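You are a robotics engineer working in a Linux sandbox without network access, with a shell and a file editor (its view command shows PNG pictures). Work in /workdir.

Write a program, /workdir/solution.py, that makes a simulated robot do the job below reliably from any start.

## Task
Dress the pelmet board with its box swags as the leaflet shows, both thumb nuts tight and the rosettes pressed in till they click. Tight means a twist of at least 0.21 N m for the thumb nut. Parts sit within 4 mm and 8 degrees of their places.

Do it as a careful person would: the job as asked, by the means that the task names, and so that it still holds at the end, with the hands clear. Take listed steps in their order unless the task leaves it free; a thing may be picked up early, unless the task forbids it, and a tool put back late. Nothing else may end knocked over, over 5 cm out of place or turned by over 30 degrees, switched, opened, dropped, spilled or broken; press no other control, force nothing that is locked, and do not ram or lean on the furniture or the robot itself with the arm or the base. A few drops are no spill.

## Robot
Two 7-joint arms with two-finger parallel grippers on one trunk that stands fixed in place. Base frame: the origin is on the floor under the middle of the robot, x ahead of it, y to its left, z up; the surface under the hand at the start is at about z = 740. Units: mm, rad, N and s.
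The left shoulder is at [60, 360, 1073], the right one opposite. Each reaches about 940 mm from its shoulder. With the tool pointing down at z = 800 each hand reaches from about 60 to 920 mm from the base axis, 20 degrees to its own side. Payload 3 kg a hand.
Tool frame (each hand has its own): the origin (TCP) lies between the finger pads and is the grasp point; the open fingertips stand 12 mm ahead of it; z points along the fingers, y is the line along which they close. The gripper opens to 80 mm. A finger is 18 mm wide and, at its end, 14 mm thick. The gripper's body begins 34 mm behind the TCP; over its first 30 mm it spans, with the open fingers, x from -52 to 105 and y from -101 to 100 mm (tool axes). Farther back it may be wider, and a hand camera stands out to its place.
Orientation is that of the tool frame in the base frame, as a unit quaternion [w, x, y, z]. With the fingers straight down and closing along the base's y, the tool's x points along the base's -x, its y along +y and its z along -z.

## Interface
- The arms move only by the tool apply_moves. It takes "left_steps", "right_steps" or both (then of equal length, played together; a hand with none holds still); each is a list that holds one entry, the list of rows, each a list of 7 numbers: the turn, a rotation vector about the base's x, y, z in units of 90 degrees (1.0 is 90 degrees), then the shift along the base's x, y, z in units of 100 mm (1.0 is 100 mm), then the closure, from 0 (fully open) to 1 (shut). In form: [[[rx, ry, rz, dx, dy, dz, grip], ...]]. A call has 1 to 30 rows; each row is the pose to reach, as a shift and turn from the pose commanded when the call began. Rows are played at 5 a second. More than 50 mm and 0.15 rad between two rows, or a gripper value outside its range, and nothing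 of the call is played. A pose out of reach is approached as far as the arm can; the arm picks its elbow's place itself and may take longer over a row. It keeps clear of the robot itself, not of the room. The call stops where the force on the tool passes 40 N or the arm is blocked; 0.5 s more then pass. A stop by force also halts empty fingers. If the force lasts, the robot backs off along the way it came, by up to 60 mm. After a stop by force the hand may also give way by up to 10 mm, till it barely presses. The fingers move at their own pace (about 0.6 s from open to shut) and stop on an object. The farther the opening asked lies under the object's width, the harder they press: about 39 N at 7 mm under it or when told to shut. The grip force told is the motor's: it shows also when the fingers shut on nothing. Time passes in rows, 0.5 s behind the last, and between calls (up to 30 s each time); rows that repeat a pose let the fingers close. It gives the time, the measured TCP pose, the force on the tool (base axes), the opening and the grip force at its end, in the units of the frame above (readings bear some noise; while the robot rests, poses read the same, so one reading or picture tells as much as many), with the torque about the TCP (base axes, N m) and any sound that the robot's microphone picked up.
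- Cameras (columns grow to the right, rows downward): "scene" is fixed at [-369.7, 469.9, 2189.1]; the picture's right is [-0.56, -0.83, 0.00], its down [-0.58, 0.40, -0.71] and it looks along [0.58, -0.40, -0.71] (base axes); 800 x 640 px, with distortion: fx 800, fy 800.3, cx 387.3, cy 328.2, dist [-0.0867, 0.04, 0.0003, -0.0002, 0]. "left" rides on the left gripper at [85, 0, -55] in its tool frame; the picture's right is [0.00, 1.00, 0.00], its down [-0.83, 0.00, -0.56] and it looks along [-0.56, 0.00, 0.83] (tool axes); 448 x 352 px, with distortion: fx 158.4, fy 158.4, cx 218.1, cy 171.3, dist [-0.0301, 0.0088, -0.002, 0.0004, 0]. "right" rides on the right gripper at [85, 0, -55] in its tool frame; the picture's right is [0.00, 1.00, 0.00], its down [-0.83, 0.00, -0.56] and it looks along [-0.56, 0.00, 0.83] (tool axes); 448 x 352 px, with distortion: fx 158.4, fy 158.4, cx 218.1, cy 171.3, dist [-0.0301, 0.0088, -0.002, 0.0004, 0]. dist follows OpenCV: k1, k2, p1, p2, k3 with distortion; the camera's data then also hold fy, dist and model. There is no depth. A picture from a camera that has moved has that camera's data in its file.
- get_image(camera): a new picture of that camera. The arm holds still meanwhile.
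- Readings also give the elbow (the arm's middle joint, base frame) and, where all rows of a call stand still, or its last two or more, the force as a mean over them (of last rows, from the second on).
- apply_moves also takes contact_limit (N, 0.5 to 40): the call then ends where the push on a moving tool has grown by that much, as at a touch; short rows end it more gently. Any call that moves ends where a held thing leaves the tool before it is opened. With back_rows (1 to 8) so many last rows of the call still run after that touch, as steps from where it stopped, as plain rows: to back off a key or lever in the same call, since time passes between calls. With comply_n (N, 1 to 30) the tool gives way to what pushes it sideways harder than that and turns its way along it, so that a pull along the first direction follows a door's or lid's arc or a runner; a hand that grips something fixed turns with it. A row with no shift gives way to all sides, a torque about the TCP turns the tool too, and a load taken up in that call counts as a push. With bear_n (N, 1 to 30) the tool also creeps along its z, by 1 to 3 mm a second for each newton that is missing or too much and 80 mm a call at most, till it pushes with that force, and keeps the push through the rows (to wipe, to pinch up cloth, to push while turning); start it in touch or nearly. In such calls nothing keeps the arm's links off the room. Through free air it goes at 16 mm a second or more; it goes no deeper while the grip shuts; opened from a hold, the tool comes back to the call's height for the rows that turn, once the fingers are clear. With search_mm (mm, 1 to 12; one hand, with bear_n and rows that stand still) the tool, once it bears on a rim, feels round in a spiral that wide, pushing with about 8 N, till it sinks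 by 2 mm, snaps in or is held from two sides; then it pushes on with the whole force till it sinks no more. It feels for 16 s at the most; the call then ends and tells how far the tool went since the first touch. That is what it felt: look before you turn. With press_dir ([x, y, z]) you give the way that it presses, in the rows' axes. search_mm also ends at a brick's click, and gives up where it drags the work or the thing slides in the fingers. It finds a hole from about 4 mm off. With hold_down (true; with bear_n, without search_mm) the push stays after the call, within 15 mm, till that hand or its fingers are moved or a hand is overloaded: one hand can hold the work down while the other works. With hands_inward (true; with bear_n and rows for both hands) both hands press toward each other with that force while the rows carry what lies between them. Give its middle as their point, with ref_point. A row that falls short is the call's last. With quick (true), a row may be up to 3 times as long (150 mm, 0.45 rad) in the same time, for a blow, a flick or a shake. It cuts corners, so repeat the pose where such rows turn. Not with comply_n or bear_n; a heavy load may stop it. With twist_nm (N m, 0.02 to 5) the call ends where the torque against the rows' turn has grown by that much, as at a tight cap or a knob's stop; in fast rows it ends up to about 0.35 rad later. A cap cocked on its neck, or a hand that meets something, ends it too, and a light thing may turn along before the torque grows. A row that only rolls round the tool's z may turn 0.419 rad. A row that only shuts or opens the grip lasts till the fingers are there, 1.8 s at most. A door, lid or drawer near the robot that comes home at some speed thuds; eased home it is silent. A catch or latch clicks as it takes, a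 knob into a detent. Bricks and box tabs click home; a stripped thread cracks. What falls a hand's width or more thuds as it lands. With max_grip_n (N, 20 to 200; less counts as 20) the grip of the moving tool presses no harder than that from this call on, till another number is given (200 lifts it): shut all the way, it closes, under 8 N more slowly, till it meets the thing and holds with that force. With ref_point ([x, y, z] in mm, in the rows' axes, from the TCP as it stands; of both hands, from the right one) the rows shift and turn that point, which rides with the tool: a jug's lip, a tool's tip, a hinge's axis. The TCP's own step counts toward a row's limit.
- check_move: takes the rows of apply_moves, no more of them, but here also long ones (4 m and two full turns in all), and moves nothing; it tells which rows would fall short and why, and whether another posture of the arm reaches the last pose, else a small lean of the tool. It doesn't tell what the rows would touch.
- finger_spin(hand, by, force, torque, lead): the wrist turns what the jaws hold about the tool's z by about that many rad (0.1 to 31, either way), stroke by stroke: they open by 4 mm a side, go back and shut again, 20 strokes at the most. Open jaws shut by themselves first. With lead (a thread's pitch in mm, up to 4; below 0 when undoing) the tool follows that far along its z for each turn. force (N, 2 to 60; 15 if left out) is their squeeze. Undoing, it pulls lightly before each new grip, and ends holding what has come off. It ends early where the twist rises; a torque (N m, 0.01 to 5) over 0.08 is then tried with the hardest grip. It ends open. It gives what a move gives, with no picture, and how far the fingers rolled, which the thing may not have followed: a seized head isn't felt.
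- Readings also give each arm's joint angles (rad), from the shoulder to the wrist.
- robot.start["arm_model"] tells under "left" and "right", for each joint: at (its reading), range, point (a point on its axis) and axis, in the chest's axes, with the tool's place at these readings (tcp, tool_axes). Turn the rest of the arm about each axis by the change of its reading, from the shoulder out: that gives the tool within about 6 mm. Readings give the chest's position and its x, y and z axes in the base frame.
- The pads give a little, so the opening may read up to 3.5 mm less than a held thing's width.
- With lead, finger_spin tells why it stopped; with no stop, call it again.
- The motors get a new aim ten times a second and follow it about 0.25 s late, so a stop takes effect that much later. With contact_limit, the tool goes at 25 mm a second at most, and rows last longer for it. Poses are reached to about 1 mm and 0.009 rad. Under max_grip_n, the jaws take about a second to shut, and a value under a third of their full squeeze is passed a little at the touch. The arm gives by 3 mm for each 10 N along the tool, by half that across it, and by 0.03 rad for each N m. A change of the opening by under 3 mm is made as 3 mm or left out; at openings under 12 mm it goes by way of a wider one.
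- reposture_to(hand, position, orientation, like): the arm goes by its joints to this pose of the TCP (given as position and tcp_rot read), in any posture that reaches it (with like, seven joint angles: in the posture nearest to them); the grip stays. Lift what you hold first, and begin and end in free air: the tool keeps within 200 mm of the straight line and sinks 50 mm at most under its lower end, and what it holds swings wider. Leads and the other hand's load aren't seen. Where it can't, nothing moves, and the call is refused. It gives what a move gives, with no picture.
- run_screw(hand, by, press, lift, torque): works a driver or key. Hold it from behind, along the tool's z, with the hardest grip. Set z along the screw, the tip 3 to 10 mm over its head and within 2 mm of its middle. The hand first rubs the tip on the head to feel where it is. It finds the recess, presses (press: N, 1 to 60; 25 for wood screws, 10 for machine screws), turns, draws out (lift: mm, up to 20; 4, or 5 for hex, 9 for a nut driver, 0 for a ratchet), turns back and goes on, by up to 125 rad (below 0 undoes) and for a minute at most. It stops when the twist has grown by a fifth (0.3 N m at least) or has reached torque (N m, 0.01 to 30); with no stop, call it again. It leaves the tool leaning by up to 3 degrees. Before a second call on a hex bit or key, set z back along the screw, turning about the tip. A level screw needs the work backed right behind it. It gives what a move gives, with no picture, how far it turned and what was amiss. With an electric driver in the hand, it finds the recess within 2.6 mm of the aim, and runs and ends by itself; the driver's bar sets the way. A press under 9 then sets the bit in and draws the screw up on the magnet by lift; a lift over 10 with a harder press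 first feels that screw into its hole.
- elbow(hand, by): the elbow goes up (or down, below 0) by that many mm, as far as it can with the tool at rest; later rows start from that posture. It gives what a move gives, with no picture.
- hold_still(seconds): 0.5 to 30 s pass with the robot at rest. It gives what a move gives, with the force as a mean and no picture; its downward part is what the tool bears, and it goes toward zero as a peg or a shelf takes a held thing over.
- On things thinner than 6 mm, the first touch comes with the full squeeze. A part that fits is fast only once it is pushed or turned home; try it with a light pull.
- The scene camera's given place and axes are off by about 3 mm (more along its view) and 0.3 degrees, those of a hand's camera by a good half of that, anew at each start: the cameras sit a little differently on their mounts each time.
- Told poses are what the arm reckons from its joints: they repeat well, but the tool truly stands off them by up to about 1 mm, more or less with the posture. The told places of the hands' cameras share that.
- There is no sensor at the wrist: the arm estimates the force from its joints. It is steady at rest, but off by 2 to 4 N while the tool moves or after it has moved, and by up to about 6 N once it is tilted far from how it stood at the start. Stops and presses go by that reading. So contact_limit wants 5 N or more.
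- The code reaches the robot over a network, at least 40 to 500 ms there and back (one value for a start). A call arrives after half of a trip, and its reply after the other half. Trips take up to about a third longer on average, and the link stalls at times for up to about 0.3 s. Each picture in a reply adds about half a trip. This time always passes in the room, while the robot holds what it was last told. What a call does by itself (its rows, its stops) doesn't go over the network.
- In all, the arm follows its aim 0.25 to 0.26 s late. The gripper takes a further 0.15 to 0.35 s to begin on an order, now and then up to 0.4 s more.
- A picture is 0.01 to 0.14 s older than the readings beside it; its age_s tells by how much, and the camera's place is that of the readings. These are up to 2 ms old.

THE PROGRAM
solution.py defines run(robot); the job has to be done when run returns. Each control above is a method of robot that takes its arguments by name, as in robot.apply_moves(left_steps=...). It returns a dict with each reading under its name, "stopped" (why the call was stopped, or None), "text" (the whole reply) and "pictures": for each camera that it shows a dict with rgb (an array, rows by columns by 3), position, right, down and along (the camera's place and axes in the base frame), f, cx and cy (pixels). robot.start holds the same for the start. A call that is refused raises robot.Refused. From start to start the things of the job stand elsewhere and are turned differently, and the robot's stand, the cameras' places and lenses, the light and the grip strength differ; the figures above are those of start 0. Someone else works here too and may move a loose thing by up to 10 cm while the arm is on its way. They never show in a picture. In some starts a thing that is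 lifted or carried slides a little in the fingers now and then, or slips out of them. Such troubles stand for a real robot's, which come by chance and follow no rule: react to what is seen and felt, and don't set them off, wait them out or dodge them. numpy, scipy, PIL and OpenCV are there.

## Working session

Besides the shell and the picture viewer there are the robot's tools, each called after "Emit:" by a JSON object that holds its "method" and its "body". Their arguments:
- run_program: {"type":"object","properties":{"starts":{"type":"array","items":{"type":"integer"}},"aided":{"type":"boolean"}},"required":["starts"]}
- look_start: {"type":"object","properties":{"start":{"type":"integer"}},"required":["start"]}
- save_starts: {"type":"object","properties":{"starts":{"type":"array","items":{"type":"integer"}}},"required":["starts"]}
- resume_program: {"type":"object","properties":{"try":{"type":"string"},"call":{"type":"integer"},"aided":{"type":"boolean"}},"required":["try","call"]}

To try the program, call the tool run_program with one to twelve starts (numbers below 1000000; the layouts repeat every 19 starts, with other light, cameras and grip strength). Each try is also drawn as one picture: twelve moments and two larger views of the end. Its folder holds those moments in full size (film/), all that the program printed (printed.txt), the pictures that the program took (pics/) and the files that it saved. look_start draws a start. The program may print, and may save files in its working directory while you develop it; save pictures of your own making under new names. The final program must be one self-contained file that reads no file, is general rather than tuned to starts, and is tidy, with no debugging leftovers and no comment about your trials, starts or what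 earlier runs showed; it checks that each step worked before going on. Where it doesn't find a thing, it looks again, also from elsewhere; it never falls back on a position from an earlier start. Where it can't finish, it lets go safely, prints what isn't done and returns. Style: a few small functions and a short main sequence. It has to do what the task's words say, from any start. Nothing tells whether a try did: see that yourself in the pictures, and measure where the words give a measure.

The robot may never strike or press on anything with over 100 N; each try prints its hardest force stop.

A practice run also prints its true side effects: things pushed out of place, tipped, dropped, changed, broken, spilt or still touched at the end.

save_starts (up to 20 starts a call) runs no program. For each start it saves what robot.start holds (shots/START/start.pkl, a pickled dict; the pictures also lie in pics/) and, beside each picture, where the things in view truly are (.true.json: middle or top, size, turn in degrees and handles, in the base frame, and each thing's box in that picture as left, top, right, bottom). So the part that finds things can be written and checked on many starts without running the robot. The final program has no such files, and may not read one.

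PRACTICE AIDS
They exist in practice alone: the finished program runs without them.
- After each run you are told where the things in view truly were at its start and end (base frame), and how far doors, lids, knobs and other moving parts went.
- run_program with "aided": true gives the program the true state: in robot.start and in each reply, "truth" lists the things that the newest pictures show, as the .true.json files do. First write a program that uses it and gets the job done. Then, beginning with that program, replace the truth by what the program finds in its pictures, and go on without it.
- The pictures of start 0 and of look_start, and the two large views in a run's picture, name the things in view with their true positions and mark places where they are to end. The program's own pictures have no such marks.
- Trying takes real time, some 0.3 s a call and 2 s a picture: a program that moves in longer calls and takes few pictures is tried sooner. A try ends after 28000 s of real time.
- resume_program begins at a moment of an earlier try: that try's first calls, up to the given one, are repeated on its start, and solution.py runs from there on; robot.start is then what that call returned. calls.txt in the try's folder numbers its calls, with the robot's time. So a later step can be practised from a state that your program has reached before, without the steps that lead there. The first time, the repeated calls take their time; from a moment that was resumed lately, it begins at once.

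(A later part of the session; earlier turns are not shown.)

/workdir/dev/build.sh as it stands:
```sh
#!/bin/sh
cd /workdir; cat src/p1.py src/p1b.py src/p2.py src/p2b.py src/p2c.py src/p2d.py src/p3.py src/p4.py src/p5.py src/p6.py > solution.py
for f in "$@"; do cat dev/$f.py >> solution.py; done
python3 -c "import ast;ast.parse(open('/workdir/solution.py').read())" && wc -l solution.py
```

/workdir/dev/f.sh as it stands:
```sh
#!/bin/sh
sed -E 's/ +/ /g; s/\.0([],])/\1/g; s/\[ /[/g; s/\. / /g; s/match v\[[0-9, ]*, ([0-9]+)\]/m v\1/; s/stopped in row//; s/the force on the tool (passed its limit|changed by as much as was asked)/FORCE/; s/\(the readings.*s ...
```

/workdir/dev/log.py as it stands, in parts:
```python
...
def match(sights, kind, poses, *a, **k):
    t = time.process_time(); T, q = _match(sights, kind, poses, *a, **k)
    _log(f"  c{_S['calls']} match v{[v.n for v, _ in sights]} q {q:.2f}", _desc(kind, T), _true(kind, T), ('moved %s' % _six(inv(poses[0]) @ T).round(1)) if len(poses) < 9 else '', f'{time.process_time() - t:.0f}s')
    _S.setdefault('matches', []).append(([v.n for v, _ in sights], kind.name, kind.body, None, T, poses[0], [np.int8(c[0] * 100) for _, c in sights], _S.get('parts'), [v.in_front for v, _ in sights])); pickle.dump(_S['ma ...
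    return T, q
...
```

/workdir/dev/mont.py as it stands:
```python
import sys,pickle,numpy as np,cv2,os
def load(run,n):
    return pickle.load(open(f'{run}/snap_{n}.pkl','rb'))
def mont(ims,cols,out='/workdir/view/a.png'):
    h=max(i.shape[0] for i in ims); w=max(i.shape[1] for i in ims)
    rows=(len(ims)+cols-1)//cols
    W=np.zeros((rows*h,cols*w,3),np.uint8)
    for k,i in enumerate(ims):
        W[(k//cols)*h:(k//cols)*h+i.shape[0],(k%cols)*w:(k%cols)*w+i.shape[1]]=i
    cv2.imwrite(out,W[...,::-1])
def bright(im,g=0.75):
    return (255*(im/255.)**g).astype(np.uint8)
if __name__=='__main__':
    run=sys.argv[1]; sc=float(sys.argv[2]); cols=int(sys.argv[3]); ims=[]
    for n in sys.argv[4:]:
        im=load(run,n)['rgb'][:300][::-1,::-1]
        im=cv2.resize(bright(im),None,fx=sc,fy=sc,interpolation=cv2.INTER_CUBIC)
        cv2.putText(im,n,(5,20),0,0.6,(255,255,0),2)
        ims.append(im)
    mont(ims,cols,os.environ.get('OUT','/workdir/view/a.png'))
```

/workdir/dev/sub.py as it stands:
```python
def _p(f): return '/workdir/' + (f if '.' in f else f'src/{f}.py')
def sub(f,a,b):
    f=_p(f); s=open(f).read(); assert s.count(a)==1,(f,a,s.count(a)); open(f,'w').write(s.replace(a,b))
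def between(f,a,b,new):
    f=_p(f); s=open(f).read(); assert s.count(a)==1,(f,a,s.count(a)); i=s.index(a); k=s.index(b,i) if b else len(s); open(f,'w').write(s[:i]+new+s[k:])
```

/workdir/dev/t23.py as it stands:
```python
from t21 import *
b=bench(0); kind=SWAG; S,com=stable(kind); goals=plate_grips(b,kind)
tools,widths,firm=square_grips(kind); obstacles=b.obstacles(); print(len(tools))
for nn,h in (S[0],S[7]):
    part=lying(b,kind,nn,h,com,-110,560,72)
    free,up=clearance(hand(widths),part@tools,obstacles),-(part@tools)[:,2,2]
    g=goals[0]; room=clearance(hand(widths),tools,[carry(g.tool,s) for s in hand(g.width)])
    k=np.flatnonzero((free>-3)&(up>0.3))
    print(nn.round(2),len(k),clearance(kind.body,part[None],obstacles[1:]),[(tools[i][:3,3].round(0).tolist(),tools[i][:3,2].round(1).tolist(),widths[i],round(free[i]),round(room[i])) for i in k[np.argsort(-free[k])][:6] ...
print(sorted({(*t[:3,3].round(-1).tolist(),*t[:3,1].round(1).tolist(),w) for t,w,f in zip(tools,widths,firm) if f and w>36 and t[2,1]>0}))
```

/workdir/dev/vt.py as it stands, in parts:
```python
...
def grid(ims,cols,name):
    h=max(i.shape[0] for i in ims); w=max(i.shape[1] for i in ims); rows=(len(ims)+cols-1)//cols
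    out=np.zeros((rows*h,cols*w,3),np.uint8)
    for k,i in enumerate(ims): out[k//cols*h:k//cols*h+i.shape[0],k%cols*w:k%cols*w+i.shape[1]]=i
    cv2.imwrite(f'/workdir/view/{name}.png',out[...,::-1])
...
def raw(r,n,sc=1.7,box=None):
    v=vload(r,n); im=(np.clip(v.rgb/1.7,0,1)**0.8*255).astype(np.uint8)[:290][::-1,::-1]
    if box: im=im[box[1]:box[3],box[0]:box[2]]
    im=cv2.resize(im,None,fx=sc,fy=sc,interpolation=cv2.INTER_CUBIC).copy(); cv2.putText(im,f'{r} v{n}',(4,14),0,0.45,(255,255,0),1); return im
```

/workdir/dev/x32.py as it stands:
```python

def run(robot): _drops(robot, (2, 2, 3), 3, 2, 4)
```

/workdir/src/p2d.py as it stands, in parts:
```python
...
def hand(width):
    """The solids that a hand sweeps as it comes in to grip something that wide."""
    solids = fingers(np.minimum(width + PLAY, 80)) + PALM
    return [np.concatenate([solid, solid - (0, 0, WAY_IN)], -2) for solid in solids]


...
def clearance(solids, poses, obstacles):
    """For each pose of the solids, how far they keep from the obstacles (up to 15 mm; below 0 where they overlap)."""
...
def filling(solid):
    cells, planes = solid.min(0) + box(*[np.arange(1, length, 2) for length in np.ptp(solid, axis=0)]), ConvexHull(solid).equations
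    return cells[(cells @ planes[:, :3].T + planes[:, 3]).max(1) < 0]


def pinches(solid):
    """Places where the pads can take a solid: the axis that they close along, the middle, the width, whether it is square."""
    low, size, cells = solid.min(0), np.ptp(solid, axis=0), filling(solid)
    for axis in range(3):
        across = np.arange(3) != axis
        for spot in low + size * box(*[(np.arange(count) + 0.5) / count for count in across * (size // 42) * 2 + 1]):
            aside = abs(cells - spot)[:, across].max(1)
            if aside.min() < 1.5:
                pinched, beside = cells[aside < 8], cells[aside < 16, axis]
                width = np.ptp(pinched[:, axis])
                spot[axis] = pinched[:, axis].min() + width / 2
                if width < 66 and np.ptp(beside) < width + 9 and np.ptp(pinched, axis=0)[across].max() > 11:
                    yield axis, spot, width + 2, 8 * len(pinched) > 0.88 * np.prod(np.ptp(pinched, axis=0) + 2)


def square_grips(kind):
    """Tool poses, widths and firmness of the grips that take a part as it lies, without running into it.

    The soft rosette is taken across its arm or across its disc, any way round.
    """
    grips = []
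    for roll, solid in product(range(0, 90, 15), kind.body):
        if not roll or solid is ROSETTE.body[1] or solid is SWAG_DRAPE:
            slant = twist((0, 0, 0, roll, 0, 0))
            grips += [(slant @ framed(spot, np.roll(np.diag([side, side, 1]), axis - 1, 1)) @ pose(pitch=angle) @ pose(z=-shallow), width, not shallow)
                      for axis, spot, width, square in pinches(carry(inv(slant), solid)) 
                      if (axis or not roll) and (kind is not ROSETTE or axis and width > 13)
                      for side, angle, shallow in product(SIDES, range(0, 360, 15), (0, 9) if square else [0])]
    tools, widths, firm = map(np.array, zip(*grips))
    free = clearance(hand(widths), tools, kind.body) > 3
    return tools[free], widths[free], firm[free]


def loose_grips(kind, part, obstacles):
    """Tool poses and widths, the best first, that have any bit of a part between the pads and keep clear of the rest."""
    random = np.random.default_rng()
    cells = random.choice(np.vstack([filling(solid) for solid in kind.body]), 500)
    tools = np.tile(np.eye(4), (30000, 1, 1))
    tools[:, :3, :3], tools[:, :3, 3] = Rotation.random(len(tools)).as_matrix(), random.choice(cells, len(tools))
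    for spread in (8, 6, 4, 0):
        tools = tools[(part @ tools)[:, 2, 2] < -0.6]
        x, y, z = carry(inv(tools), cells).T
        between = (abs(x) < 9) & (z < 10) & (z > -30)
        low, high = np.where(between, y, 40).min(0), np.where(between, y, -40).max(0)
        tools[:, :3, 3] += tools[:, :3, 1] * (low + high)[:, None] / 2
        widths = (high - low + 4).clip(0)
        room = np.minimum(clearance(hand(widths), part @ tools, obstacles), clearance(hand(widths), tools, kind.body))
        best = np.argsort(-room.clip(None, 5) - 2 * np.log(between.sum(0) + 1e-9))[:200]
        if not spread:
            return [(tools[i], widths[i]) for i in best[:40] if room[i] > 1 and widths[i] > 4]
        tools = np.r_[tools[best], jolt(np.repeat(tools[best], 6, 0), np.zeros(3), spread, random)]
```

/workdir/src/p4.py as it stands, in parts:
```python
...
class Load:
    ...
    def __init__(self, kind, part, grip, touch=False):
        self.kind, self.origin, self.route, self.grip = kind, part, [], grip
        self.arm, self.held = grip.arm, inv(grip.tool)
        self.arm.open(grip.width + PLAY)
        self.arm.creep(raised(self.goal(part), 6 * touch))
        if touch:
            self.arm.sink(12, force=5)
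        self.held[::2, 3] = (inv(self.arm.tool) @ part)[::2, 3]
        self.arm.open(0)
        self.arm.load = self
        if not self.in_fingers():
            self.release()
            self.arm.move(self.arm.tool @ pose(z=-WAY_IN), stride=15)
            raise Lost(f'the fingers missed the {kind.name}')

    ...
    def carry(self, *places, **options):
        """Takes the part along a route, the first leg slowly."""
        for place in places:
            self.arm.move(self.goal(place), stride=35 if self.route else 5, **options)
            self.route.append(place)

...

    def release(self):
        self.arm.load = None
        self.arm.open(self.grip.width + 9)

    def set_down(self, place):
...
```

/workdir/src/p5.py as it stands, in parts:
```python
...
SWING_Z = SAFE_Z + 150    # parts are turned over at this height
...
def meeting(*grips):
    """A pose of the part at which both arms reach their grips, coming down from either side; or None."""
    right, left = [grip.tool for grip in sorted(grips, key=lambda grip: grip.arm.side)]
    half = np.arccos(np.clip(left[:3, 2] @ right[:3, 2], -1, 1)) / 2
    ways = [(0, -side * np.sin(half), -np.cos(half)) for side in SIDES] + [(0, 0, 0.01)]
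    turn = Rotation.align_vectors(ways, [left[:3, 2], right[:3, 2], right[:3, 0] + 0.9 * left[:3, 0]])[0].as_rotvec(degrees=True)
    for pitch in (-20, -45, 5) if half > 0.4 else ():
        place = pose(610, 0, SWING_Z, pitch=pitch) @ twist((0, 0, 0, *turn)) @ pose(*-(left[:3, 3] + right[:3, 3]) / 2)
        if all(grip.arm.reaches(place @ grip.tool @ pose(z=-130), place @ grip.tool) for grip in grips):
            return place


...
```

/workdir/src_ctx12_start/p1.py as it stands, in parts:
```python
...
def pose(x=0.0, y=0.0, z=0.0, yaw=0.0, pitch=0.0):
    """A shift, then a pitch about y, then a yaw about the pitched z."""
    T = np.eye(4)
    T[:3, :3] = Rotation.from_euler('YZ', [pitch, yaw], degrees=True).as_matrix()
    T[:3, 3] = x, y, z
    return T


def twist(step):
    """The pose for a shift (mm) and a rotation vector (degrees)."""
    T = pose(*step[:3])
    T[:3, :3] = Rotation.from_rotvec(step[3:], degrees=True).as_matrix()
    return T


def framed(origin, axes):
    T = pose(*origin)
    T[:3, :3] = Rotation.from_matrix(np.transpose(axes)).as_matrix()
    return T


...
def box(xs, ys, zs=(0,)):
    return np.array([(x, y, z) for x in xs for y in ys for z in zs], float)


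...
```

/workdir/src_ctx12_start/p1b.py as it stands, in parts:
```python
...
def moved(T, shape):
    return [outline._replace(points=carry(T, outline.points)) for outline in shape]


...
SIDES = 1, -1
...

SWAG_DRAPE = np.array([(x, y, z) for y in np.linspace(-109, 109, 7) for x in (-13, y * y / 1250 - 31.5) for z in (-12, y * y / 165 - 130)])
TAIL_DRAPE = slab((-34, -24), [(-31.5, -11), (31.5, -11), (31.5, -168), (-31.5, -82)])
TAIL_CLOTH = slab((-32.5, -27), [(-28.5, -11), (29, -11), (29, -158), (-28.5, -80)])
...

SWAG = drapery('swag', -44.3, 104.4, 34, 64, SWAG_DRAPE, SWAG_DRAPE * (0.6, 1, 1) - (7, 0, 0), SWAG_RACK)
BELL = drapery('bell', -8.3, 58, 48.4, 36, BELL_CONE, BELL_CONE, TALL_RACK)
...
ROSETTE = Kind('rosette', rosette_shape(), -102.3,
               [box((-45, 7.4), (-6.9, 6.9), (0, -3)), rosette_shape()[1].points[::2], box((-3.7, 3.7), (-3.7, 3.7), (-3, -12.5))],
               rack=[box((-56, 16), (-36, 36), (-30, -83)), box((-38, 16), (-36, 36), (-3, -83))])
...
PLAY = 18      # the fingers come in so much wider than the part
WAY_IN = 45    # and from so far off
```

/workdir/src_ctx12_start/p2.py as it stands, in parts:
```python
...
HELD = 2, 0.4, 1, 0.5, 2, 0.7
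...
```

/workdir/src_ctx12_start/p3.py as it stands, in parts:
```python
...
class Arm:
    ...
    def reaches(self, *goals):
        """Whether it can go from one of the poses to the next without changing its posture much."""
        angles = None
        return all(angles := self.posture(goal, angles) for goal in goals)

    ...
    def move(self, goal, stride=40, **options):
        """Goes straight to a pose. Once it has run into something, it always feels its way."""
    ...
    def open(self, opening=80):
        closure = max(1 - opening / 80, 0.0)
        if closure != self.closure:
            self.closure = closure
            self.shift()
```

```bash
cd /workdir && python3 - <<'EOF'
import sys; sys.path.insert(0,'dev')
from sub import *
between('p2d','def pinches(solid):','def loose_grips(','''def pinches(solid):
    """Tool poses, widths and firmness of the grips across a solid along one of its axes, from all sides."""
    low, size, cells = solid.min(0), np.ptp(solid, axis=0), filling(solid)
    for axis in range(3):
        across = np.arange(3) != axis
        for spot in low + size * box(*[(np.arange(count) + 0.5) / count for count in across * (size // 42) * 2 + 1]):
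            aside = abs(cells - spot)[:, across].max(1)
            if aside.min() > 1.5:
                continue
            pinched = cells[aside < 8]
            extent = np.ptp(pinched, axis=0) + 2
            width, taper = extent[axis], np.ptp(cells[aside < 16, axis]) + 2 - extent[axis]
            spot[axis] = pinched[:, axis].min() + width / 2 - 1
            depths = (0, 9) if 8 * len(pinched) > 0.88 * extent.prod() else [0]
            if width < 68 and taper < 9 and extent[across].max() > 13:
                for side, angle, shallow in product(SIDES, range(0, 360, 15), depths):
                    tool = framed(spot, np.roll(np.diag([side, side, 1]), axis - 1, 1)) @ pose(pitch=angle)
                    yield tool @ pose(z=-shallow), width, taper < 5 and not shallow


def square_grips(kind):
    """The pinches that take a part as it lies, without running into it. The rosette's faces are too thin or too soft."""
    grips = []
    for roll, solid in product(range(0, 90, 15), kind.body):
        if not roll or solid is ROSETTE.body[1] or solid is SWAG_DRAPE:
            slant = twist((0, 0, 0, roll, 0, 0))
            grips += [(slant @ tool, width, firm) for tool, width, firm in pinches(carry(inv(slant), solid))
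                      if not (tool[0, 1] and roll or kind is ROSETTE and (tool[0, 1] or width < 13))]
    tools, widths, firm = map(np.array, zip(*grips))
    free = clearance(hand(widths), tools, kind.body) > 3
    return tools[free], widths[free], firm[free]


''')
sub('p2d',"if not (tool[0, 1] and roll or kind is ROSETTE and (tool[0, 1] or width < 13))]","if not (roll or kind is ROSETTE) or abs(tool[0, 1]) < 0.5 and width > 13]")
between('p1b','SWAG_DRAPE = ','TAIL_DRAPE =','''SWAG_CLOTH = np.array([(x, y, z) for y in np.linspace(-109, 109, 7)
                       for x in (-15, y * y / 2100 - 26) for z in (-12, y * y / 165 - 130)])
SWAG_DRAPE = np.array([(x, y, z) for y in np.linspace(-111, 111, 7)
                       for x in (-13, y * y / 1250 - 31.5) for z in (-11, y * y / 185 - 131)])
''')
sub('p1b',"SWAG_DRAPE * (0.6, 1, 1) - (7, 0, 0)","SWAG_CLOTH")
sub('p4',"""            self.release()
            self.arm.move(self.arm.tool @ pose(z=-WAY_IN), stride=15)
""","""            self.release(PLAY)
            self.arm.move(self.arm.tool @ pose(z=-WAY_IN), stride=15)
""")
sub('p4',"""    def release(self):
        self.arm.load = None
        self.arm.open(self.grip.width + 9)
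""","""    def release(self, play=9):
        self.arm.load = None
        self.arm.open(max(self.grip.width, self.arm.opening) + play)
""")
between('p5',"    half = np.arccos","        if all(grip.arm.reaches(place","""    half = np.arccos(np.clip(left[:3, 2] @ right[:3, 2], -1, 1)) / 2
    ways = [(0, -side * np.sin(half), -np.cos(half)) for side in SIDES] + [(0, 0, 0.01)]
    for pitch in (-20, -45, 5) if half > 0.4 else ():
        turn = Rotation.align_vectors(ways, [left[:3, 2], right[:3, 2], right[:3, 0] + 0.9 * left[:3, 0]])[0]
        place = pose(610, 0, SWING_Z, pitch=pitch) @ framed((0, 0, 0), turn.as_matrix().T) @ pose(*-(left + right)[:3, 3] / 2)
""")
EOF
cd dev; python3 t23.py | sed 's/np.float64//g' | ./f.sh 400;  (timeout 400 python3 t21.py swag > /tmp/a.txt;  timeout 100 python3 t21.py bell >> /tmp/a.txt) & (timeout 200 python3 t21.py tail > /tmp/b.txt; timeout 200 python3 t21.py ros >> /tmp/b.txt); wait; cat /tmp/a.txt /tmp/b.txt | ./f.sh 100 | tr -d "'" | paste - - 
```

```text
602
[0.98 0 -0.2 ] 13 [15.] [([-22, 107, -37], [1, -0.2, -0.1], (58.0), 6, 15), ([-22, 107, -37], [1, -0.2, -0.1], (58.0), 6, 15), ([-22, 107, -37], [0.3, -0.9, -0.2], (58.0), 6, 15), ([-22, 107, -37], [0.3, -0.9, -0.3], (58.0), 6, 15), ([-22, 107, -37], [1, 0, 0], (58.0), 5, 15), ([-22, 107, -37], [1, 0, 0], (58.0), 5, 15)]
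[-1 0.03 -0 ] 5 [15.] [([3, 42, -5], [-1, 0, 0], (12.0), 15, -4), ([3, 42, -5], [-1, -0, 0], (12.0), 14, 3), ([3, 21, -5], [-1, 0, 0], (12.0), 1, -7), ([3, 21, -5], [-1, -0, 0], (12.0), 1, -7), ([-22, -107, -37], [-1, -0.2, 0.1], (58.0), -2, -12)]
[]
swag [0.98 0 -0.2 ] 21 [2:3s, 2:3s, 2:3s]	swag [0 0 1.] 57 [2:3s, 2:3s, 2:3s]
swag [-0 1 0.] 111 [1:3s, 2:3s, 2:3s]	swag [-0 -1 -0.] 111 [2:3s, 2:3s, 1:3s]
swag [0 -0.51 -0.86] 76 [1:3s, 1:3s, 3:5s]	swag [0 0.2 -0.98] 73 [1:3s, 1:3s, 1:3s]
swag [0 -0.2 -0.98] 73 [1:3s, 1:3s, 1:3s]	swag [-1 0.03 -0 ] 12 [3:4s, 3:4s, 3:5s]
swag [-0 0.51 -0.86] 76 [1:3s, 3:5s, 2:4s]	bell [0 -1 0.01] 29 [2:1s, 2:1s, 2:1s]
bell [-1 0 0.03] 16 [2:1s, 2:1s, 3:3s]	bell [-0 1 0.01] 29 [2:1s, 2:1s, 2:1s]
bell [-0 0 1.] 41 [2:1s, 2:1s, 2:1s]	bell [0.94 -0 -0.33] 22 [2:1s, 3:3s, 2:1s]
tail [-1 0 -0.03] 13 [3:1s, 3:1s, 3:1s]	tail [0.76 -0.52 -0.38] 30 [3:2s, 3:1s, 3:5s]
tail [0.98 0 -0.22] 26 [3:1s, 3:1s, 3:1s]	tail [0 0 1.] 51 [3:1s, 3:1s, 3:1s]
tail [0 1 -0.] 30 [3:1s, 3:1s, 3:1s]	tail [-0 -1 -0.01] 34 [3:1s, 3:1s, 3:1s]
ros [0.19 -0.93 0.3 ] 16 [3:1s, 3:2s, 3:3s]	ros [0.27 0.57 -0.78] 18 [3:1s, 3:1s, 3:2s]
ros [0.16 0.58 0.8 ] 16 [3:2s, 3:1s, 3:5s]	ros [0.16 -0.58 0.8 ] 16 [3:2s, 3:2s, 3:1s]
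ros [0.24 -0.97 0 ] 17 [3:2s, 3:2s, 3:1s]	ros [0.19 0.93 0.3 ] 16 [3:2s, 3:6s, 3:4s]
ros [0.26 -0.92 -0.3 ] 16 [3:2s, 3:2s, 3:1s]	ros [0.26 0.92 -0.3 ] 17 [3:2s, 3:2s, 3:7s]
ros [0.24 0.97 -0 ] 17 [3:2s, 3:2s, 3:7s]	ros [0.27 -0.57 -0.78] 17 [3:2s, 3:1s, 3:2s]
ros [0.2 0 0.98] 15 [3:7s, 3:1s, 3:1s]	ros [-1 -0 -0.] 16 [2:1s, 2:1s, 2:1s]
ros [0.29 -0 -0.96] 17 [3:1s, 1:1s, 1:1s]	
```

```bash
cd /workdir; echo "
def run(robot): _drops(robot, (4, 5, 6, 5, 6), 6, 1, 3)" > dev/x32.py; dev/build.sh log drop x29 x31 x32; cat > dev/ra.sh <<'EOF'
#!/bin/sh
# compact recovery story: ra.sh RUN "starts" [width]
for s in $2; do echo "--- $s"; awk '/AGAIN/{p=1} p' /workdir/runs/$1_start$s/log.txt | grep -E "DROP|match.*([0-9], [0-9]+, [0-9]+, [0-9]+, [0-9]+, [0-9]+\])|PLAN|!!|row [0-9]|AGAIN|HELD" | grep -vE "sink/|bear/|!! the held" | sed -E 's/up \[[^]]*\] TRUE/T/; s/ [0-9]+s$//; s/centre //; s/moved.*//; s/, \[[-0-9., ]*\], ([0-9]+\))/ \1/g; s/ call [0-9]+//; s/HELD.*/HELD/' | /workdir/dev/f.sh ${3:-125} | tr -d "'," | head -${4:-22}; done
EOF
chmod +x dev/ra.sh
```

```text
1674 solution.py
```

Emit:
{"method": "run_program", "body": {"starts": [1,2,3,5,7,8,9,15], "aided": true}}

```text
start 1: the program ran to its end; ended at 1116 s after 433 calls; force stops 1, the hardest at 40 N; side effects: none; picture: runs/064_start1/film.png
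truly, at the start (base frame, mm): sample swag middle [587.0, 235.0, 815.0], turned -90.0 degrees; sample swag middle [587.0, -535.0, 815.0], turned -90.0 degrees; pleated tail middle [733.0, 160.0, 832.0], turned -90.0 degrees; pleated tail middle [733.0, -460.0, 832.0], turned -90.0 degrees; fabric bell middle [732.0, 260.0, 858.0], turned -90.0 degrees; cover strip middle [665.0, -131.0, 756.0], turned -95.0 degrees; thumb nut middle [560.0, -51.0, 747.0], turned -120.0 degrees; gold rosette middle [760.0, -554.0, 814.0], turned -90.0 degrees; thumb nut middle [583.0, -154.0, 747.0], turned -87.0 degrees; gold rosette middle [760.0, -626.0, 814.0], turned -90.0 degrees
truly, at the end (base frame, mm): sample swag middle [727.0, -36.0, 870.0], turned -90.0 degrees; sample swag middle [727.0, -265.0, 870.0], turned -90.0 degrees; pleated tail middle [724.0, 52.0, 851.0], turned -90.0 degrees; pleated tail middle [682.0, -754.0, 748.0], turned 26.0 degrees; fabric bell middle [722.0, -151.0, 877.0], turned -90.0 degrees; cover strip middle [567.0, -128.0, 752.0], turned -96.0 degrees; thumb nut middle [538.0, -7.0, 747.0], turned -117.0 degrees; gold rosette middle [760.0, -554.0, 814.0], turned -90.0 degrees; thumb nut middle [514.0, -255.0, 747.0], turned -73.0 degrees; gold rosette middle [760.0, -626.0, 814.0], turned -90.0 degrees
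the right tail: LOST after 1 drops

start 2: the program ran to its end; ended at 913 s after 339 calls; force stops 1, the hardest at 49 N; side effects: none; picture: runs/064_start2/film.png
truly, at the start (base frame, mm): sample swag middle [587.0, 235.0, 815.0], turned -90.0 degrees; sample swag middle [587.0, -535.0, 815.0], turned -90.0 degrees; pleated tail middle [733.0, 160.0, 832.0], turned -90.0 degrees; pleated tail middle [733.0, -460.0, 832.0], turned -90.0 degrees; fabric bell middle [732.0, 260.0, 858.0], turned -90.0 degrees; cover strip middle [650.0, -170.0, 756.0], turned -90.0 degrees; thumb nut middle [586.0, -142.0, 747.0], turned -96.0 degrees; gold rosette middle [761.0, -554.0, 814.0], turned -90.0 degrees; thumb nut middle [573.0, -209.0, 747.0], turned -102.0 degrees; gold rosette middle [761.0, -626.0, 814.0], turned -90.0 degrees
truly, at the end (base frame, mm): sample swag middle [727.0, -35.0, 870.0], turned -90.0 degrees; sample swag middle [726.0, -266.0, 871.0], turned -90.0 degrees; pleated tail middle [725.0, 52.0, 851.0], turned -90.0 degrees; pleated tail middle [733.0, -326.0, 750.0], turned -6.0 degrees; fabric bell middle [722.0, -149.0, 877.0], turned -91.0 degrees; cover strip middle [599.0, -170.0, 756.0], turned -90.0 degrees; thumb nut middle [544.0, -44.0, 747.0], turned -96.0 degrees; thumb nut middle [542.0, -294.0, 747.0], turned -111.0 degrees
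the right tail: LOST after 1 drops

start 3: the program ran to its end; ended at 1700 s after 622 calls; force stops 2, the hardest at 49 N; side effects: none; picture: runs/064_start3/film.png
truly, at the start (base frame, mm): sample swag middle [587.0, 235.0, 815.0], turned -90.0 degrees; sample swag middle [587.0, -535.0, 815.0], turned -90.0 degrees; pleated tail middle [733.0, 160.0, 832.0], turned -90.0 degrees; pleated tail middle [733.0, -460.0, 832.0], turned -90.0 degrees; fabric bell middle [732.0, 260.0, 858.0], turned -90.0 degrees; cover strip middle [657.0, -127.0, 756.0], turned -90.0 degrees; thumb nut middle [576.0, -159.0, 747.0], turned -100.0 degrees; gold rosette middle [760.0, -554.0, 814.0], turned -90.0 degrees; thumb nut middle [569.0, -102.0, 747.0], turned -119.0 degrees; gold rosette middle [760.0, -626.0, 814.0], turned -90.0 degrees
truly, at the end (base frame, mm): sample swag middle [727.0, -36.0, 870.0], turned -90.0 degrees; sample swag middle [727.0, -265.0, 870.0], turned -90.0 degrees; pleated tail middle [725.0, 51.0, 851.0], turned -91.0 degrees; pleated tail middle [587.0, -352.0, 754.0], turned 9.0 degrees; fabric bell middle [722.0, -151.0, 877.0], turned -90.0 degrees; cover strip middle [574.0, -128.0, 752.0], turned -89.0 degrees; thumb nut middle [535.0, -252.0, 747.0], turned -111.0 degrees; gold rosette middle [760.0, -554.0, 814.0], turned -90.0 degrees; thumb nut middle [530.0, -2.0, 747.0], turned -91.0 degrees; gold rosette middle [760.0, -626.0, 814.0], turned -90.0 degrees
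the bell: PLACED after 1 drops
the left tail: PLACED after 1 drops
the right tail: LOST after 1 drops

start 5: the program ran to its end; ended at 1289 s after 509 calls; force stops 0; side effects: none; picture: runs/064_start5/film.png
truly, at the start (base frame, mm): sample swag middle [587.0, 235.0, 815.0], turned -90.0 degrees; sample swag middle [587.0, -535.0, 815.0], turned -90.0 degrees; pleated tail middle [733.0, 160.0, 832.0], turned -90.0 degrees; pleated tail middle [733.0, -460.0, 832.0], turned -90.0 degrees; fabric bell middle [732.0, 260.0, 858.0], turned -90.0 degrees; cover strip middle [641.0, -157.0, 756.0], turned -87.0 degrees; thumb nut middle [552.0, -100.0, 747.0], turned -100.0 degrees; gold rosette middle [760.0, -554.0, 814.0], turned -90.0 degrees; thumb nut middle [552.0, -173.0, 747.0], turned -115.0 degrees; gold rosette middle [760.0, -626.0, 814.0], turned -90.0 degrees
truly, at the end (base frame, mm): sample swag middle [727.0, -37.0, 870.0], turned -90.0 degrees; sample swag middle [727.0, -263.0, 870.0], turned -90.0 degrees; pleated tail middle [725.0, 51.0, 851.0], turned -90.0 degrees; pleated tail middle [724.0, -352.0, 851.0], turned -90.0 degrees; fabric bell middle [723.0, -150.0, 877.0], turned -90.0 degrees; cover strip middle [564.0, -156.0, 751.0], turned -93.0 degrees; thumb nut middle [530.0, -30.0, 747.0], turned -106.0 degrees; gold rosette middle [760.0, -554.0, 814.0], turned -90.0 degrees; thumb nut middle [517.0, -279.0, 747.0], turned -116.0 degrees; gold rosette middle [760.0, -626.0, 814.0], turned -90.0 degrees; pelmet leaflet middle [1069.0, -150.0, 973.0], turned -90.0 degrees
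the bell: PLACED after 1 drops
the left tail: PLACED after 1 drops
the right tail: PLACED after 1 drops

start 7: the program crashed; ended at 609 s after 259 calls; force stops 0; side effects: none; picture: runs/064_start7/film.png
truly, at the start (base frame, mm): sample swag middle [587.0, 235.0, 815.0], turned -90.0 degrees; sample swag middle [587.0, -535.0, 815.0], turned -90.0 degrees; pleated tail middle [733.0, 160.0, 832.0], turned -90.0 degrees; pleated tail middle [733.0, -460.0, 832.0], turned -90.0 degrees; fabric bell middle [732.0, 260.0, 858.0], turned -90.0 degrees; cover strip middle [650.0, -135.0, 756.0], turned -86.0 degrees; thumb nut middle [554.0, -52.0, 747.0], turned -74.0 degrees; gold rosette middle [760.0, -554.0, 814.0], turned -90.0 degrees; thumb nut middle [550.0, -140.0, 747.0], turned -80.0 degrees; gold rosette middle [760.0, -626.0, 814.0], turned -90.0 degrees; pelmet leaflet middle [1068.0, -148.0, 973.0], turned -90.0 degrees
truly, at the end (base frame, mm): sample swag middle [727.0, -36.0, 870.0], turned -90.0 degrees; sample swag middle [727.0, -265.0, 870.0], turned -90.0 degrees; pleated tail middle [674.0, -85.0, 825.0], turned 60.0 degrees; pleated tail middle [733.0, -460.0, 832.0], turned -90.0 degrees; fabric bell middle [723.0, -151.0, 877.0], turned -90.0 degrees; cover strip middle [591.0, -143.0, 752.0], turned -81.0 degrees; thumb nut middle [528.0, -14.0, 747.0], turned -63.0 degrees; thumb nut middle [542.0, -260.0, 747.0], turned -79.0 degrees; gold rosette middle [760.0, -626.0, 814.0], turned -90.0 degrees; pelmet leaflet middle [1068.0, -148.0, 973.0], turned -90.0 degrees
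the left tail: Traceback (most recent call last):
  File "<frozen runpy>", line 203, in _run_module_as_main
  File "<frozen runpy>", line 88, in _run_code
  File "solution.py", line 1674, in run
    def run(robot): _drops(robot, (4, 5, 6, 5, 6), 6, 1, 3)
                    ~~~~~~^^^^^^^^^^^^^^^^^^^^^^^^^^^^^^^^^
  File "solution.py", line 1672, in _drops
    if not _again(bench, number, per, rng.integers(1000)) or most <= 0: break
           ~~~~~~^^^^^^^^^^^^^^^^^^^^^^^^^^^^^^^^^^^^^^^^
  File "solution.py", line 1655, in _again
    try: _D['n'] = 0; step(bench, *a); _print('PLACED after', drops - st['left'], 'drops'); return True
                      ~~~~^^^^^^^^^^^
  File "solution.py", line 1188, in hang
    check_placed(load.arm, kind, seat)
    ~~~~~~~~~~~~^^^^^^^^^^^^^^^^^^^^^^
  File "solution.py", line 845, in check_placed
    placed = fit(arm.look(), kind.shape, seat, SEATED)
  File "solution.py", line 1525, in fit
    f = _fit(view, shape, guess, slack); who = sys._getframe(1).f_code.co_name
  File "solution.py", line 277, in fit
    T = guess @ twist(step)
        ~~~~~~^~~~~~~~~~~~~
ValueError: matmul: Input operand 0 does not have enough dimensions (has 0, gufunc core with signature (n?,k),(k,m?)->(n?,m?) requires 1)

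start 8: the program ran to its end; ended at 684 s after 274 calls; force stops 1, the hardest at 40 N; side effects: none; picture: runs/064_start8/film.png
truly, at the start (base frame, mm): sample swag middle [587.0, 235.0, 815.0], turned -90.0 degrees; sample swag middle [587.0, -535.0, 815.0], turned -90.0 degrees; pleated tail middle [733.0, 160.0, 832.0], turned -90.0 degrees; pleated tail middle [733.0, -460.0, 832.0], turned -90.0 degrees; fabric bell middle [732.0, 260.0, 858.0], turned -90.0 degrees; cover strip middle [645.0, -171.0, 756.0], turned -91.0 degrees; thumb nut middle [560.0, -121.0, 747.0], turned -105.0 degrees; gold rosette middle [760.0, -554.0, 814.0], turned -90.0 degrees; thumb nut middle [556.0, -189.0, 747.0], turned -74.0 degrees; gold rosette middle [760.0, -626.0, 814.0], turned -90.0 degrees
truly, at the end (base frame, mm): sample swag middle [727.0, -36.0, 870.0], turned -90.0 degrees; sample swag middle [727.0, -265.0, 870.0], turned -90.0 degrees; pleated tail middle [700.0, -18.0, 750.0], turned -169.0 degrees; pleated tail middle [733.0, -460.0, 832.0], turned -90.0 degrees; fabric bell middle [723.0, -151.0, 877.0], turned -90.0 degrees; cover strip middle [597.0, -171.0, 756.0], turned -90.0 degrees; thumb nut middle [540.0, -49.0, 747.0], turned -114.0 degrees; gold rosette middle [760.0, -554.0, 814.0], turned -90.0 degrees; thumb nut middle [542.0, -298.0, 747.0], turned -66.0 degrees; gold rosette middle [760.0, -626.0, 814.0], turned -90.0 degrees
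the left tail: LOST after 1 drops

start 9: the program ran to its end; ended at 521 s after 263 calls; force stops 0; side effects: none; picture: runs/064_start9/film.png
truly, at the start (base frame, mm): sample swag middle [587.0, 235.0, 815.0], turned -90.0 degrees; sample swag middle [587.0, -535.0, 815.0], turned -90.0 degrees; pleated tail middle [733.0, 160.0, 832.0], turned -90.0 degrees; pleated tail middle [733.0, -460.0, 832.0], turned -90.0 degrees; fabric bell middle [732.0, 260.0, 858.0], turned -90.0 degrees; cover strip middle [685.0, -147.0, 756.0], turned -89.0 degrees; thumb nut middle [598.0, -89.0, 747.0], turned -63.0 degrees; gold rosette middle [761.0, -554.0, 814.0], turned -90.0 degrees; thumb nut middle [617.0, -241.0, 747.0], turned -79.0 degrees; gold rosette middle [761.0, -626.0, 814.0], turned -90.0 degrees
truly, at the end (base frame, mm): sample swag middle [727.0, -36.0, 870.0], turned -90.0 degrees; sample swag middle [727.0, -264.0, 870.0], turned -90.0 degrees; pleated tail middle [725.0, 51.0, 851.0], turned -90.0 degrees; pleated tail middle [628.0, -278.0, 794.0], turned 177.0 degrees; fabric bell middle [723.0, -150.0, 877.0], turned -90.0 degrees; cover strip middle [598.0, -145.0, 756.0], turned -90.0 degrees; thumb nut middle [542.0, -23.0, 747.0], turned -69.0 degrees; gold rosette middle [761.0, -554.0, 814.0], turned -90.0 degrees; thumb nut middle [541.0, -273.0, 747.0], turned -38.0 degrees; gold rosette middle [761.0, -626.0, 814.0], turned -90.0 degrees
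the right tail: LOST after 1 drops

start 15: the program ran to its end; ended at 503 s after 233 calls; force stops 0; side effects: none; picture: runs/064_start15/film.png
truly, at the start (base frame, mm): sample swag middle [581.0, -249.0, 815.0], turned -135.0 degrees; sample swag middle [37.0, -793.0, 815.0], turned -135.0 degrees; pleated tail middle [632.0, -405.0, 832.0], turned -135.0 degrees; pleated tail middle [193.0, -844.0, 832.0], turned -135.0 degrees; fabric bell middle [701.0, -334.0, 858.0], turned -135.0 degrees; cover strip middle [365.0, -569.0, 756.0], turned -137.0 degrees; thumb nut middle [324.0, -480.0, 747.0], turned -151.0 degrees; gold rosette middle [146.0, -930.0, 814.0], turned -135.0 degrees; thumb nut middle [244.0, -556.0, 747.0], turned -119.0 degrees; gold rosette middle [95.0, -980.0, 814.0], turned -135.0 degrees
truly, at the end (base frame, mm): sample swag middle [488.0, -540.0, 870.0], turned -135.0 degrees; sample swag middle [327.0, -701.0, 870.0], turned -135.0 degrees; pleated tail middle [539.0, -424.0, 771.0], turned -150.0 degrees; pleated tail middle [193.0, -844.0, 832.0], turned -135.0 degrees; fabric bell middle [405.0, -617.0, 877.0], turned -135.0 degrees; cover strip middle [321.0, -525.0, 756.0], turned -135.0 degrees; thumb nut middle [368.0, -398.0, 747.0], turned -157.0 degrees; thumb nut middle [192.0, -574.0, 747.0], turned -111.0 degrees
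the left tail: LOST after 1 drops
```

```bash
cd /workdir; dev/ra.sh 064 "1 2 8 9 15" 130 16; dev/ra.sh 064 "3" 130 50 | tail -14
```

```text
--- 1
== AGAIN the right tail
 DROP tail near [-70 -202 21.]
 c223 m v45 q 0.68 [-50 -155 -177.] T [-53 -155 -176.] tilt 77 vs 76 
 PLAN [(rL [-29 26 -8] 38)] down [0.28 -0.5 -0.82] out [-95 10 21.]
 c233 t499 r move/apply_ [-103.76 -73.18 -131.31 -29.37 -19.21 -7.13] F [-0.7 0.3 1.2] o 0.0 row 1 (right hand): the held thing 
!!  1 (right hand): the held thing left the tool
 c265 m v56 q 0.69 [-51 -160 -177.] T [-52 -161 -176.] tilt 77 vs 77 
 PLAN [(lL [-34 21 -11] 40)] down [0.53 -0.15 -0.83] out [-100 3 22.]
 c275 t631 l open/apply_ [-68.67 -93.49 -134.7 -15.72 -30.91 21.41] F [0.2 -1.1 -0.8] o 49.6 row 1 (left hand): FORCE at 40 N  
!! the fingers missed the tail
 c311 m v67 q 0.66 [-39 -164 -177.] T [-41 -165 -176.] tilt 77 vs 76 
 PLAN [(rL [-29 28 -2] 22)] down [0.26 -0.54 -0.8 ] out [-107 11 21.]
!! the fingers missed the tail
 c356 m v78 q 0.56 [-5 -168 -175.] T [-7 -171 -176.] tilt 77 vs 76 
 PLAN [(rL [-23 38 -1] 14)] down [0.4 0.17 -0.9 ] out [-138 -1 32.]
!! the tail had to be drawn out of a corner
--- 2
== AGAIN the right tail
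 DROP tail near [-70 -201 22.]
 c215 m v45 q 0.64 [-35 -144 -173.] T [-35 -145 -175.] tilt 79 vs 79 
 PLAN [(lL [-36 19 -12] 34)] down [0.54 -0.21 -0.82] out [-116 4 21.]
 c225 t530 l open/apply_ [-57.42 -82.13 -116.99 -17.55 -31.14 12.53] F [0.2 -0.3 5.7] o 15.8 row 1 (left hand): FORCE at 49 N  
!! the tail had to be drawn out of a corner
 c260 m v56 q 0.67 [-33 -157 -175.] T [-34 -157 -176.] tilt 78 vs 78 
 PLAN [(rL [-27 22 -15] 54)] down [0.4 -0.37 -0.84] out [-115 7 42.]
!! the tail is not where it was
 c295 m v67 q 0.67 [-33 -157 -175.] T [-34 -157 -176.] tilt 78 vs 78 
 PLAN [(lL [-29 29 -17] 49)] down [0.42 -0.29 -0.86] out [-115 6 22.]
!! the fingers missed the tail
 c339 m v78 q 0.47 [-7 -174 -174.] T [-4 -176 -175.] tilt 68 vs 68 
!! the tail lies out of reach
--- 8
== AGAIN the left tail
 DROP tail near [-70 202 21.]
 c190 m v40 q 0.77 [-51 119 -176.] T [-53 121 -176.] tilt 77 vs 77 
 PLAN [(lL [-31 -27 -9] 39)] down [0.38 0.37 -0.85] out [-97 -7 42.]
 c197 t450 l move/apply_ [-90.48 51.95 -140.62 21.07 -25 6.35] F [1.3 -1.6 1.2] o 57.1 row 11 (left hand): touch 
!!  11 (left hand): FORCE
 c230 m v51 q 0.76 [-49 120 -175.] T [-50 122 -176.] tilt 77 vs 79 
 PLAN [(rL [-30 -20 -22] 62)] down [0.4 0.27 -0.88] out [-99 -5 22.]
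 c239 t591 r open/apply_ [-78.18 65.74 -147.61 17.68 -24.61 -7 ] F [0.1 2.3 2.2] o 73.2 row 1 (right hand): FORCE at 40 N  
!! the fingers missed the tail
 c274 m v62 q 0.68 [-33 130 -174.] T [-37 133 -174.] tilt 73 vs 72 
!! the tail lies out of reach
--- 9
== AGAIN the right tail
 DROP tail near [-70 -202 21.]
 c213 m v45 q 0.11 [3 -149 70.] T [-108 -128 -130.] tilt 90 vs 47 
!! the tail is not to be found on the bench
 c239 m v55 q 0.10 [-0 -163 68.] T [-108 -128 -130.] tilt 90 vs 44 
!! the tail is not to be found on the bench
 c263 m v65 q 0.12 [1 -159 68.] T [-108 -128 -130.] tilt 90 vs 48 
!! the tail is not to be found on the bench
--- 15
== AGAIN the left tail
 DROP tail near [-62 296 17.]
 c205 m v43 q 0.83 [-58 231 -152.] T [-57 232 -153.] tilt 82 vs 83 
!! the tail lies out of reach
 c233 m v53 q 0.83 [-58 232 -152.] T [-57 232 -153.] tilt 82 vs 83 
!! the tail lies out of reach
 PLAN [(rL [-30 23 -3] 30)] down [0.2 -0.53 -0.82] out [-90 11 21.]
 c471 t1219 r move/apply_ [-121.1 -121.97 -136.9 -32.34 -12.27 0.21] F [-1.8 0.3 -1.5] o 5.7 row 1 (right hand): the held thing 
!!  1 (right hand): the held thing left the tool
 c505 m v114 q 0.65 [-4 -189 -178.] T [-7 -190 -178.] tilt 77 vs 76 
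 PLAN [(lL [-39 21 3] 20)] down [0.52 -0.46 -0.72] out [-146 9 19.]
 c515 t1376 l open/apply_ [-59.58 -128.43 -121.4 -33.57 -30.6 13.53] F [-0.4 -1.4 4.4] o 0.0 row 2 (left hand): FORCE at 49 N  
!! the fingers missed the tail
 c552 m v125 q 0.60 [-7 -192 -175.] T [-6 -197 -178.] tilt 77 vs 76 
 PLAN [(rL [-21 30 1] 15)] down [0.46 0.07 -0.88] out [-136 -1 32.]
!! the tail had to be drawn out of a corner
 c594 m v136 q 0.15 [-154 -199 -168.] T [-150 -201 -172.] tilt 69 vs 70 
!! the tail is not to be found on the bench
 c622 m v146 q 0.16 [-154 -199 -168.] T [-150 -201 -172.] tilt 69 vs 68 
!! the tail is not to be found on the bench
```

```bash
cd /workdir/dev && cat t19.py | head -30; python3 -c "
from vt import *
grid([raw('064_start9',n,1.1) for n in (40,41)]+[raw('064_start3',n,1.1) for n in (132,134)],2,'a')"
```

```text
from vt import *
import sys
def wire(v,body,T,pad=14,size=300,lab=''):
    im=(np.clip(v.rgb/1.7,0,1)**0.8*255).astype(np.uint8); P=[v.project(carry(T,s)) for s in body]; A=np.vstack(P)
    c=(A.min(0)+A.max(0))/2; h=int(np.ptp(A,axis=0).max()/2+pad); x0,y0=(c-h).astype(int); sc=size/(2*h)
    im=cv2.warpAffine(im,np.float32([[sc,0,(0.5-x0)*sc-.5],[0,sc,(0.5-y0)*sc-.5]]),(size,size),flags=cv2.INTER_CUBIC)
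    for p in P: cv2.polylines(im,[cv2.convexHull(np.int32(((p-(x0,y0)+.5)*sc-.5)*16))],True,(0,255,255),1,cv2.LINE_AA,4)
    im=im[::-1,::-1].copy(); cv2.putText(im,lab,(4,14),0,0.45,(255,0,0),1); return im
if __name__=='__main__':
    r='058_start221'; M=pickle.load(open(f'{rundir(r)}/matches.pkl','rb')); ims=[]
    for m in M:
        if m[0][-1] in (81,98):
            for n in m[0][-3:]+[m[0][-1]+1]: ims.append(wire(vload(r,n),m[2],m[4],lab=f'v{n}'))
    grid(ims,4,'a')
```

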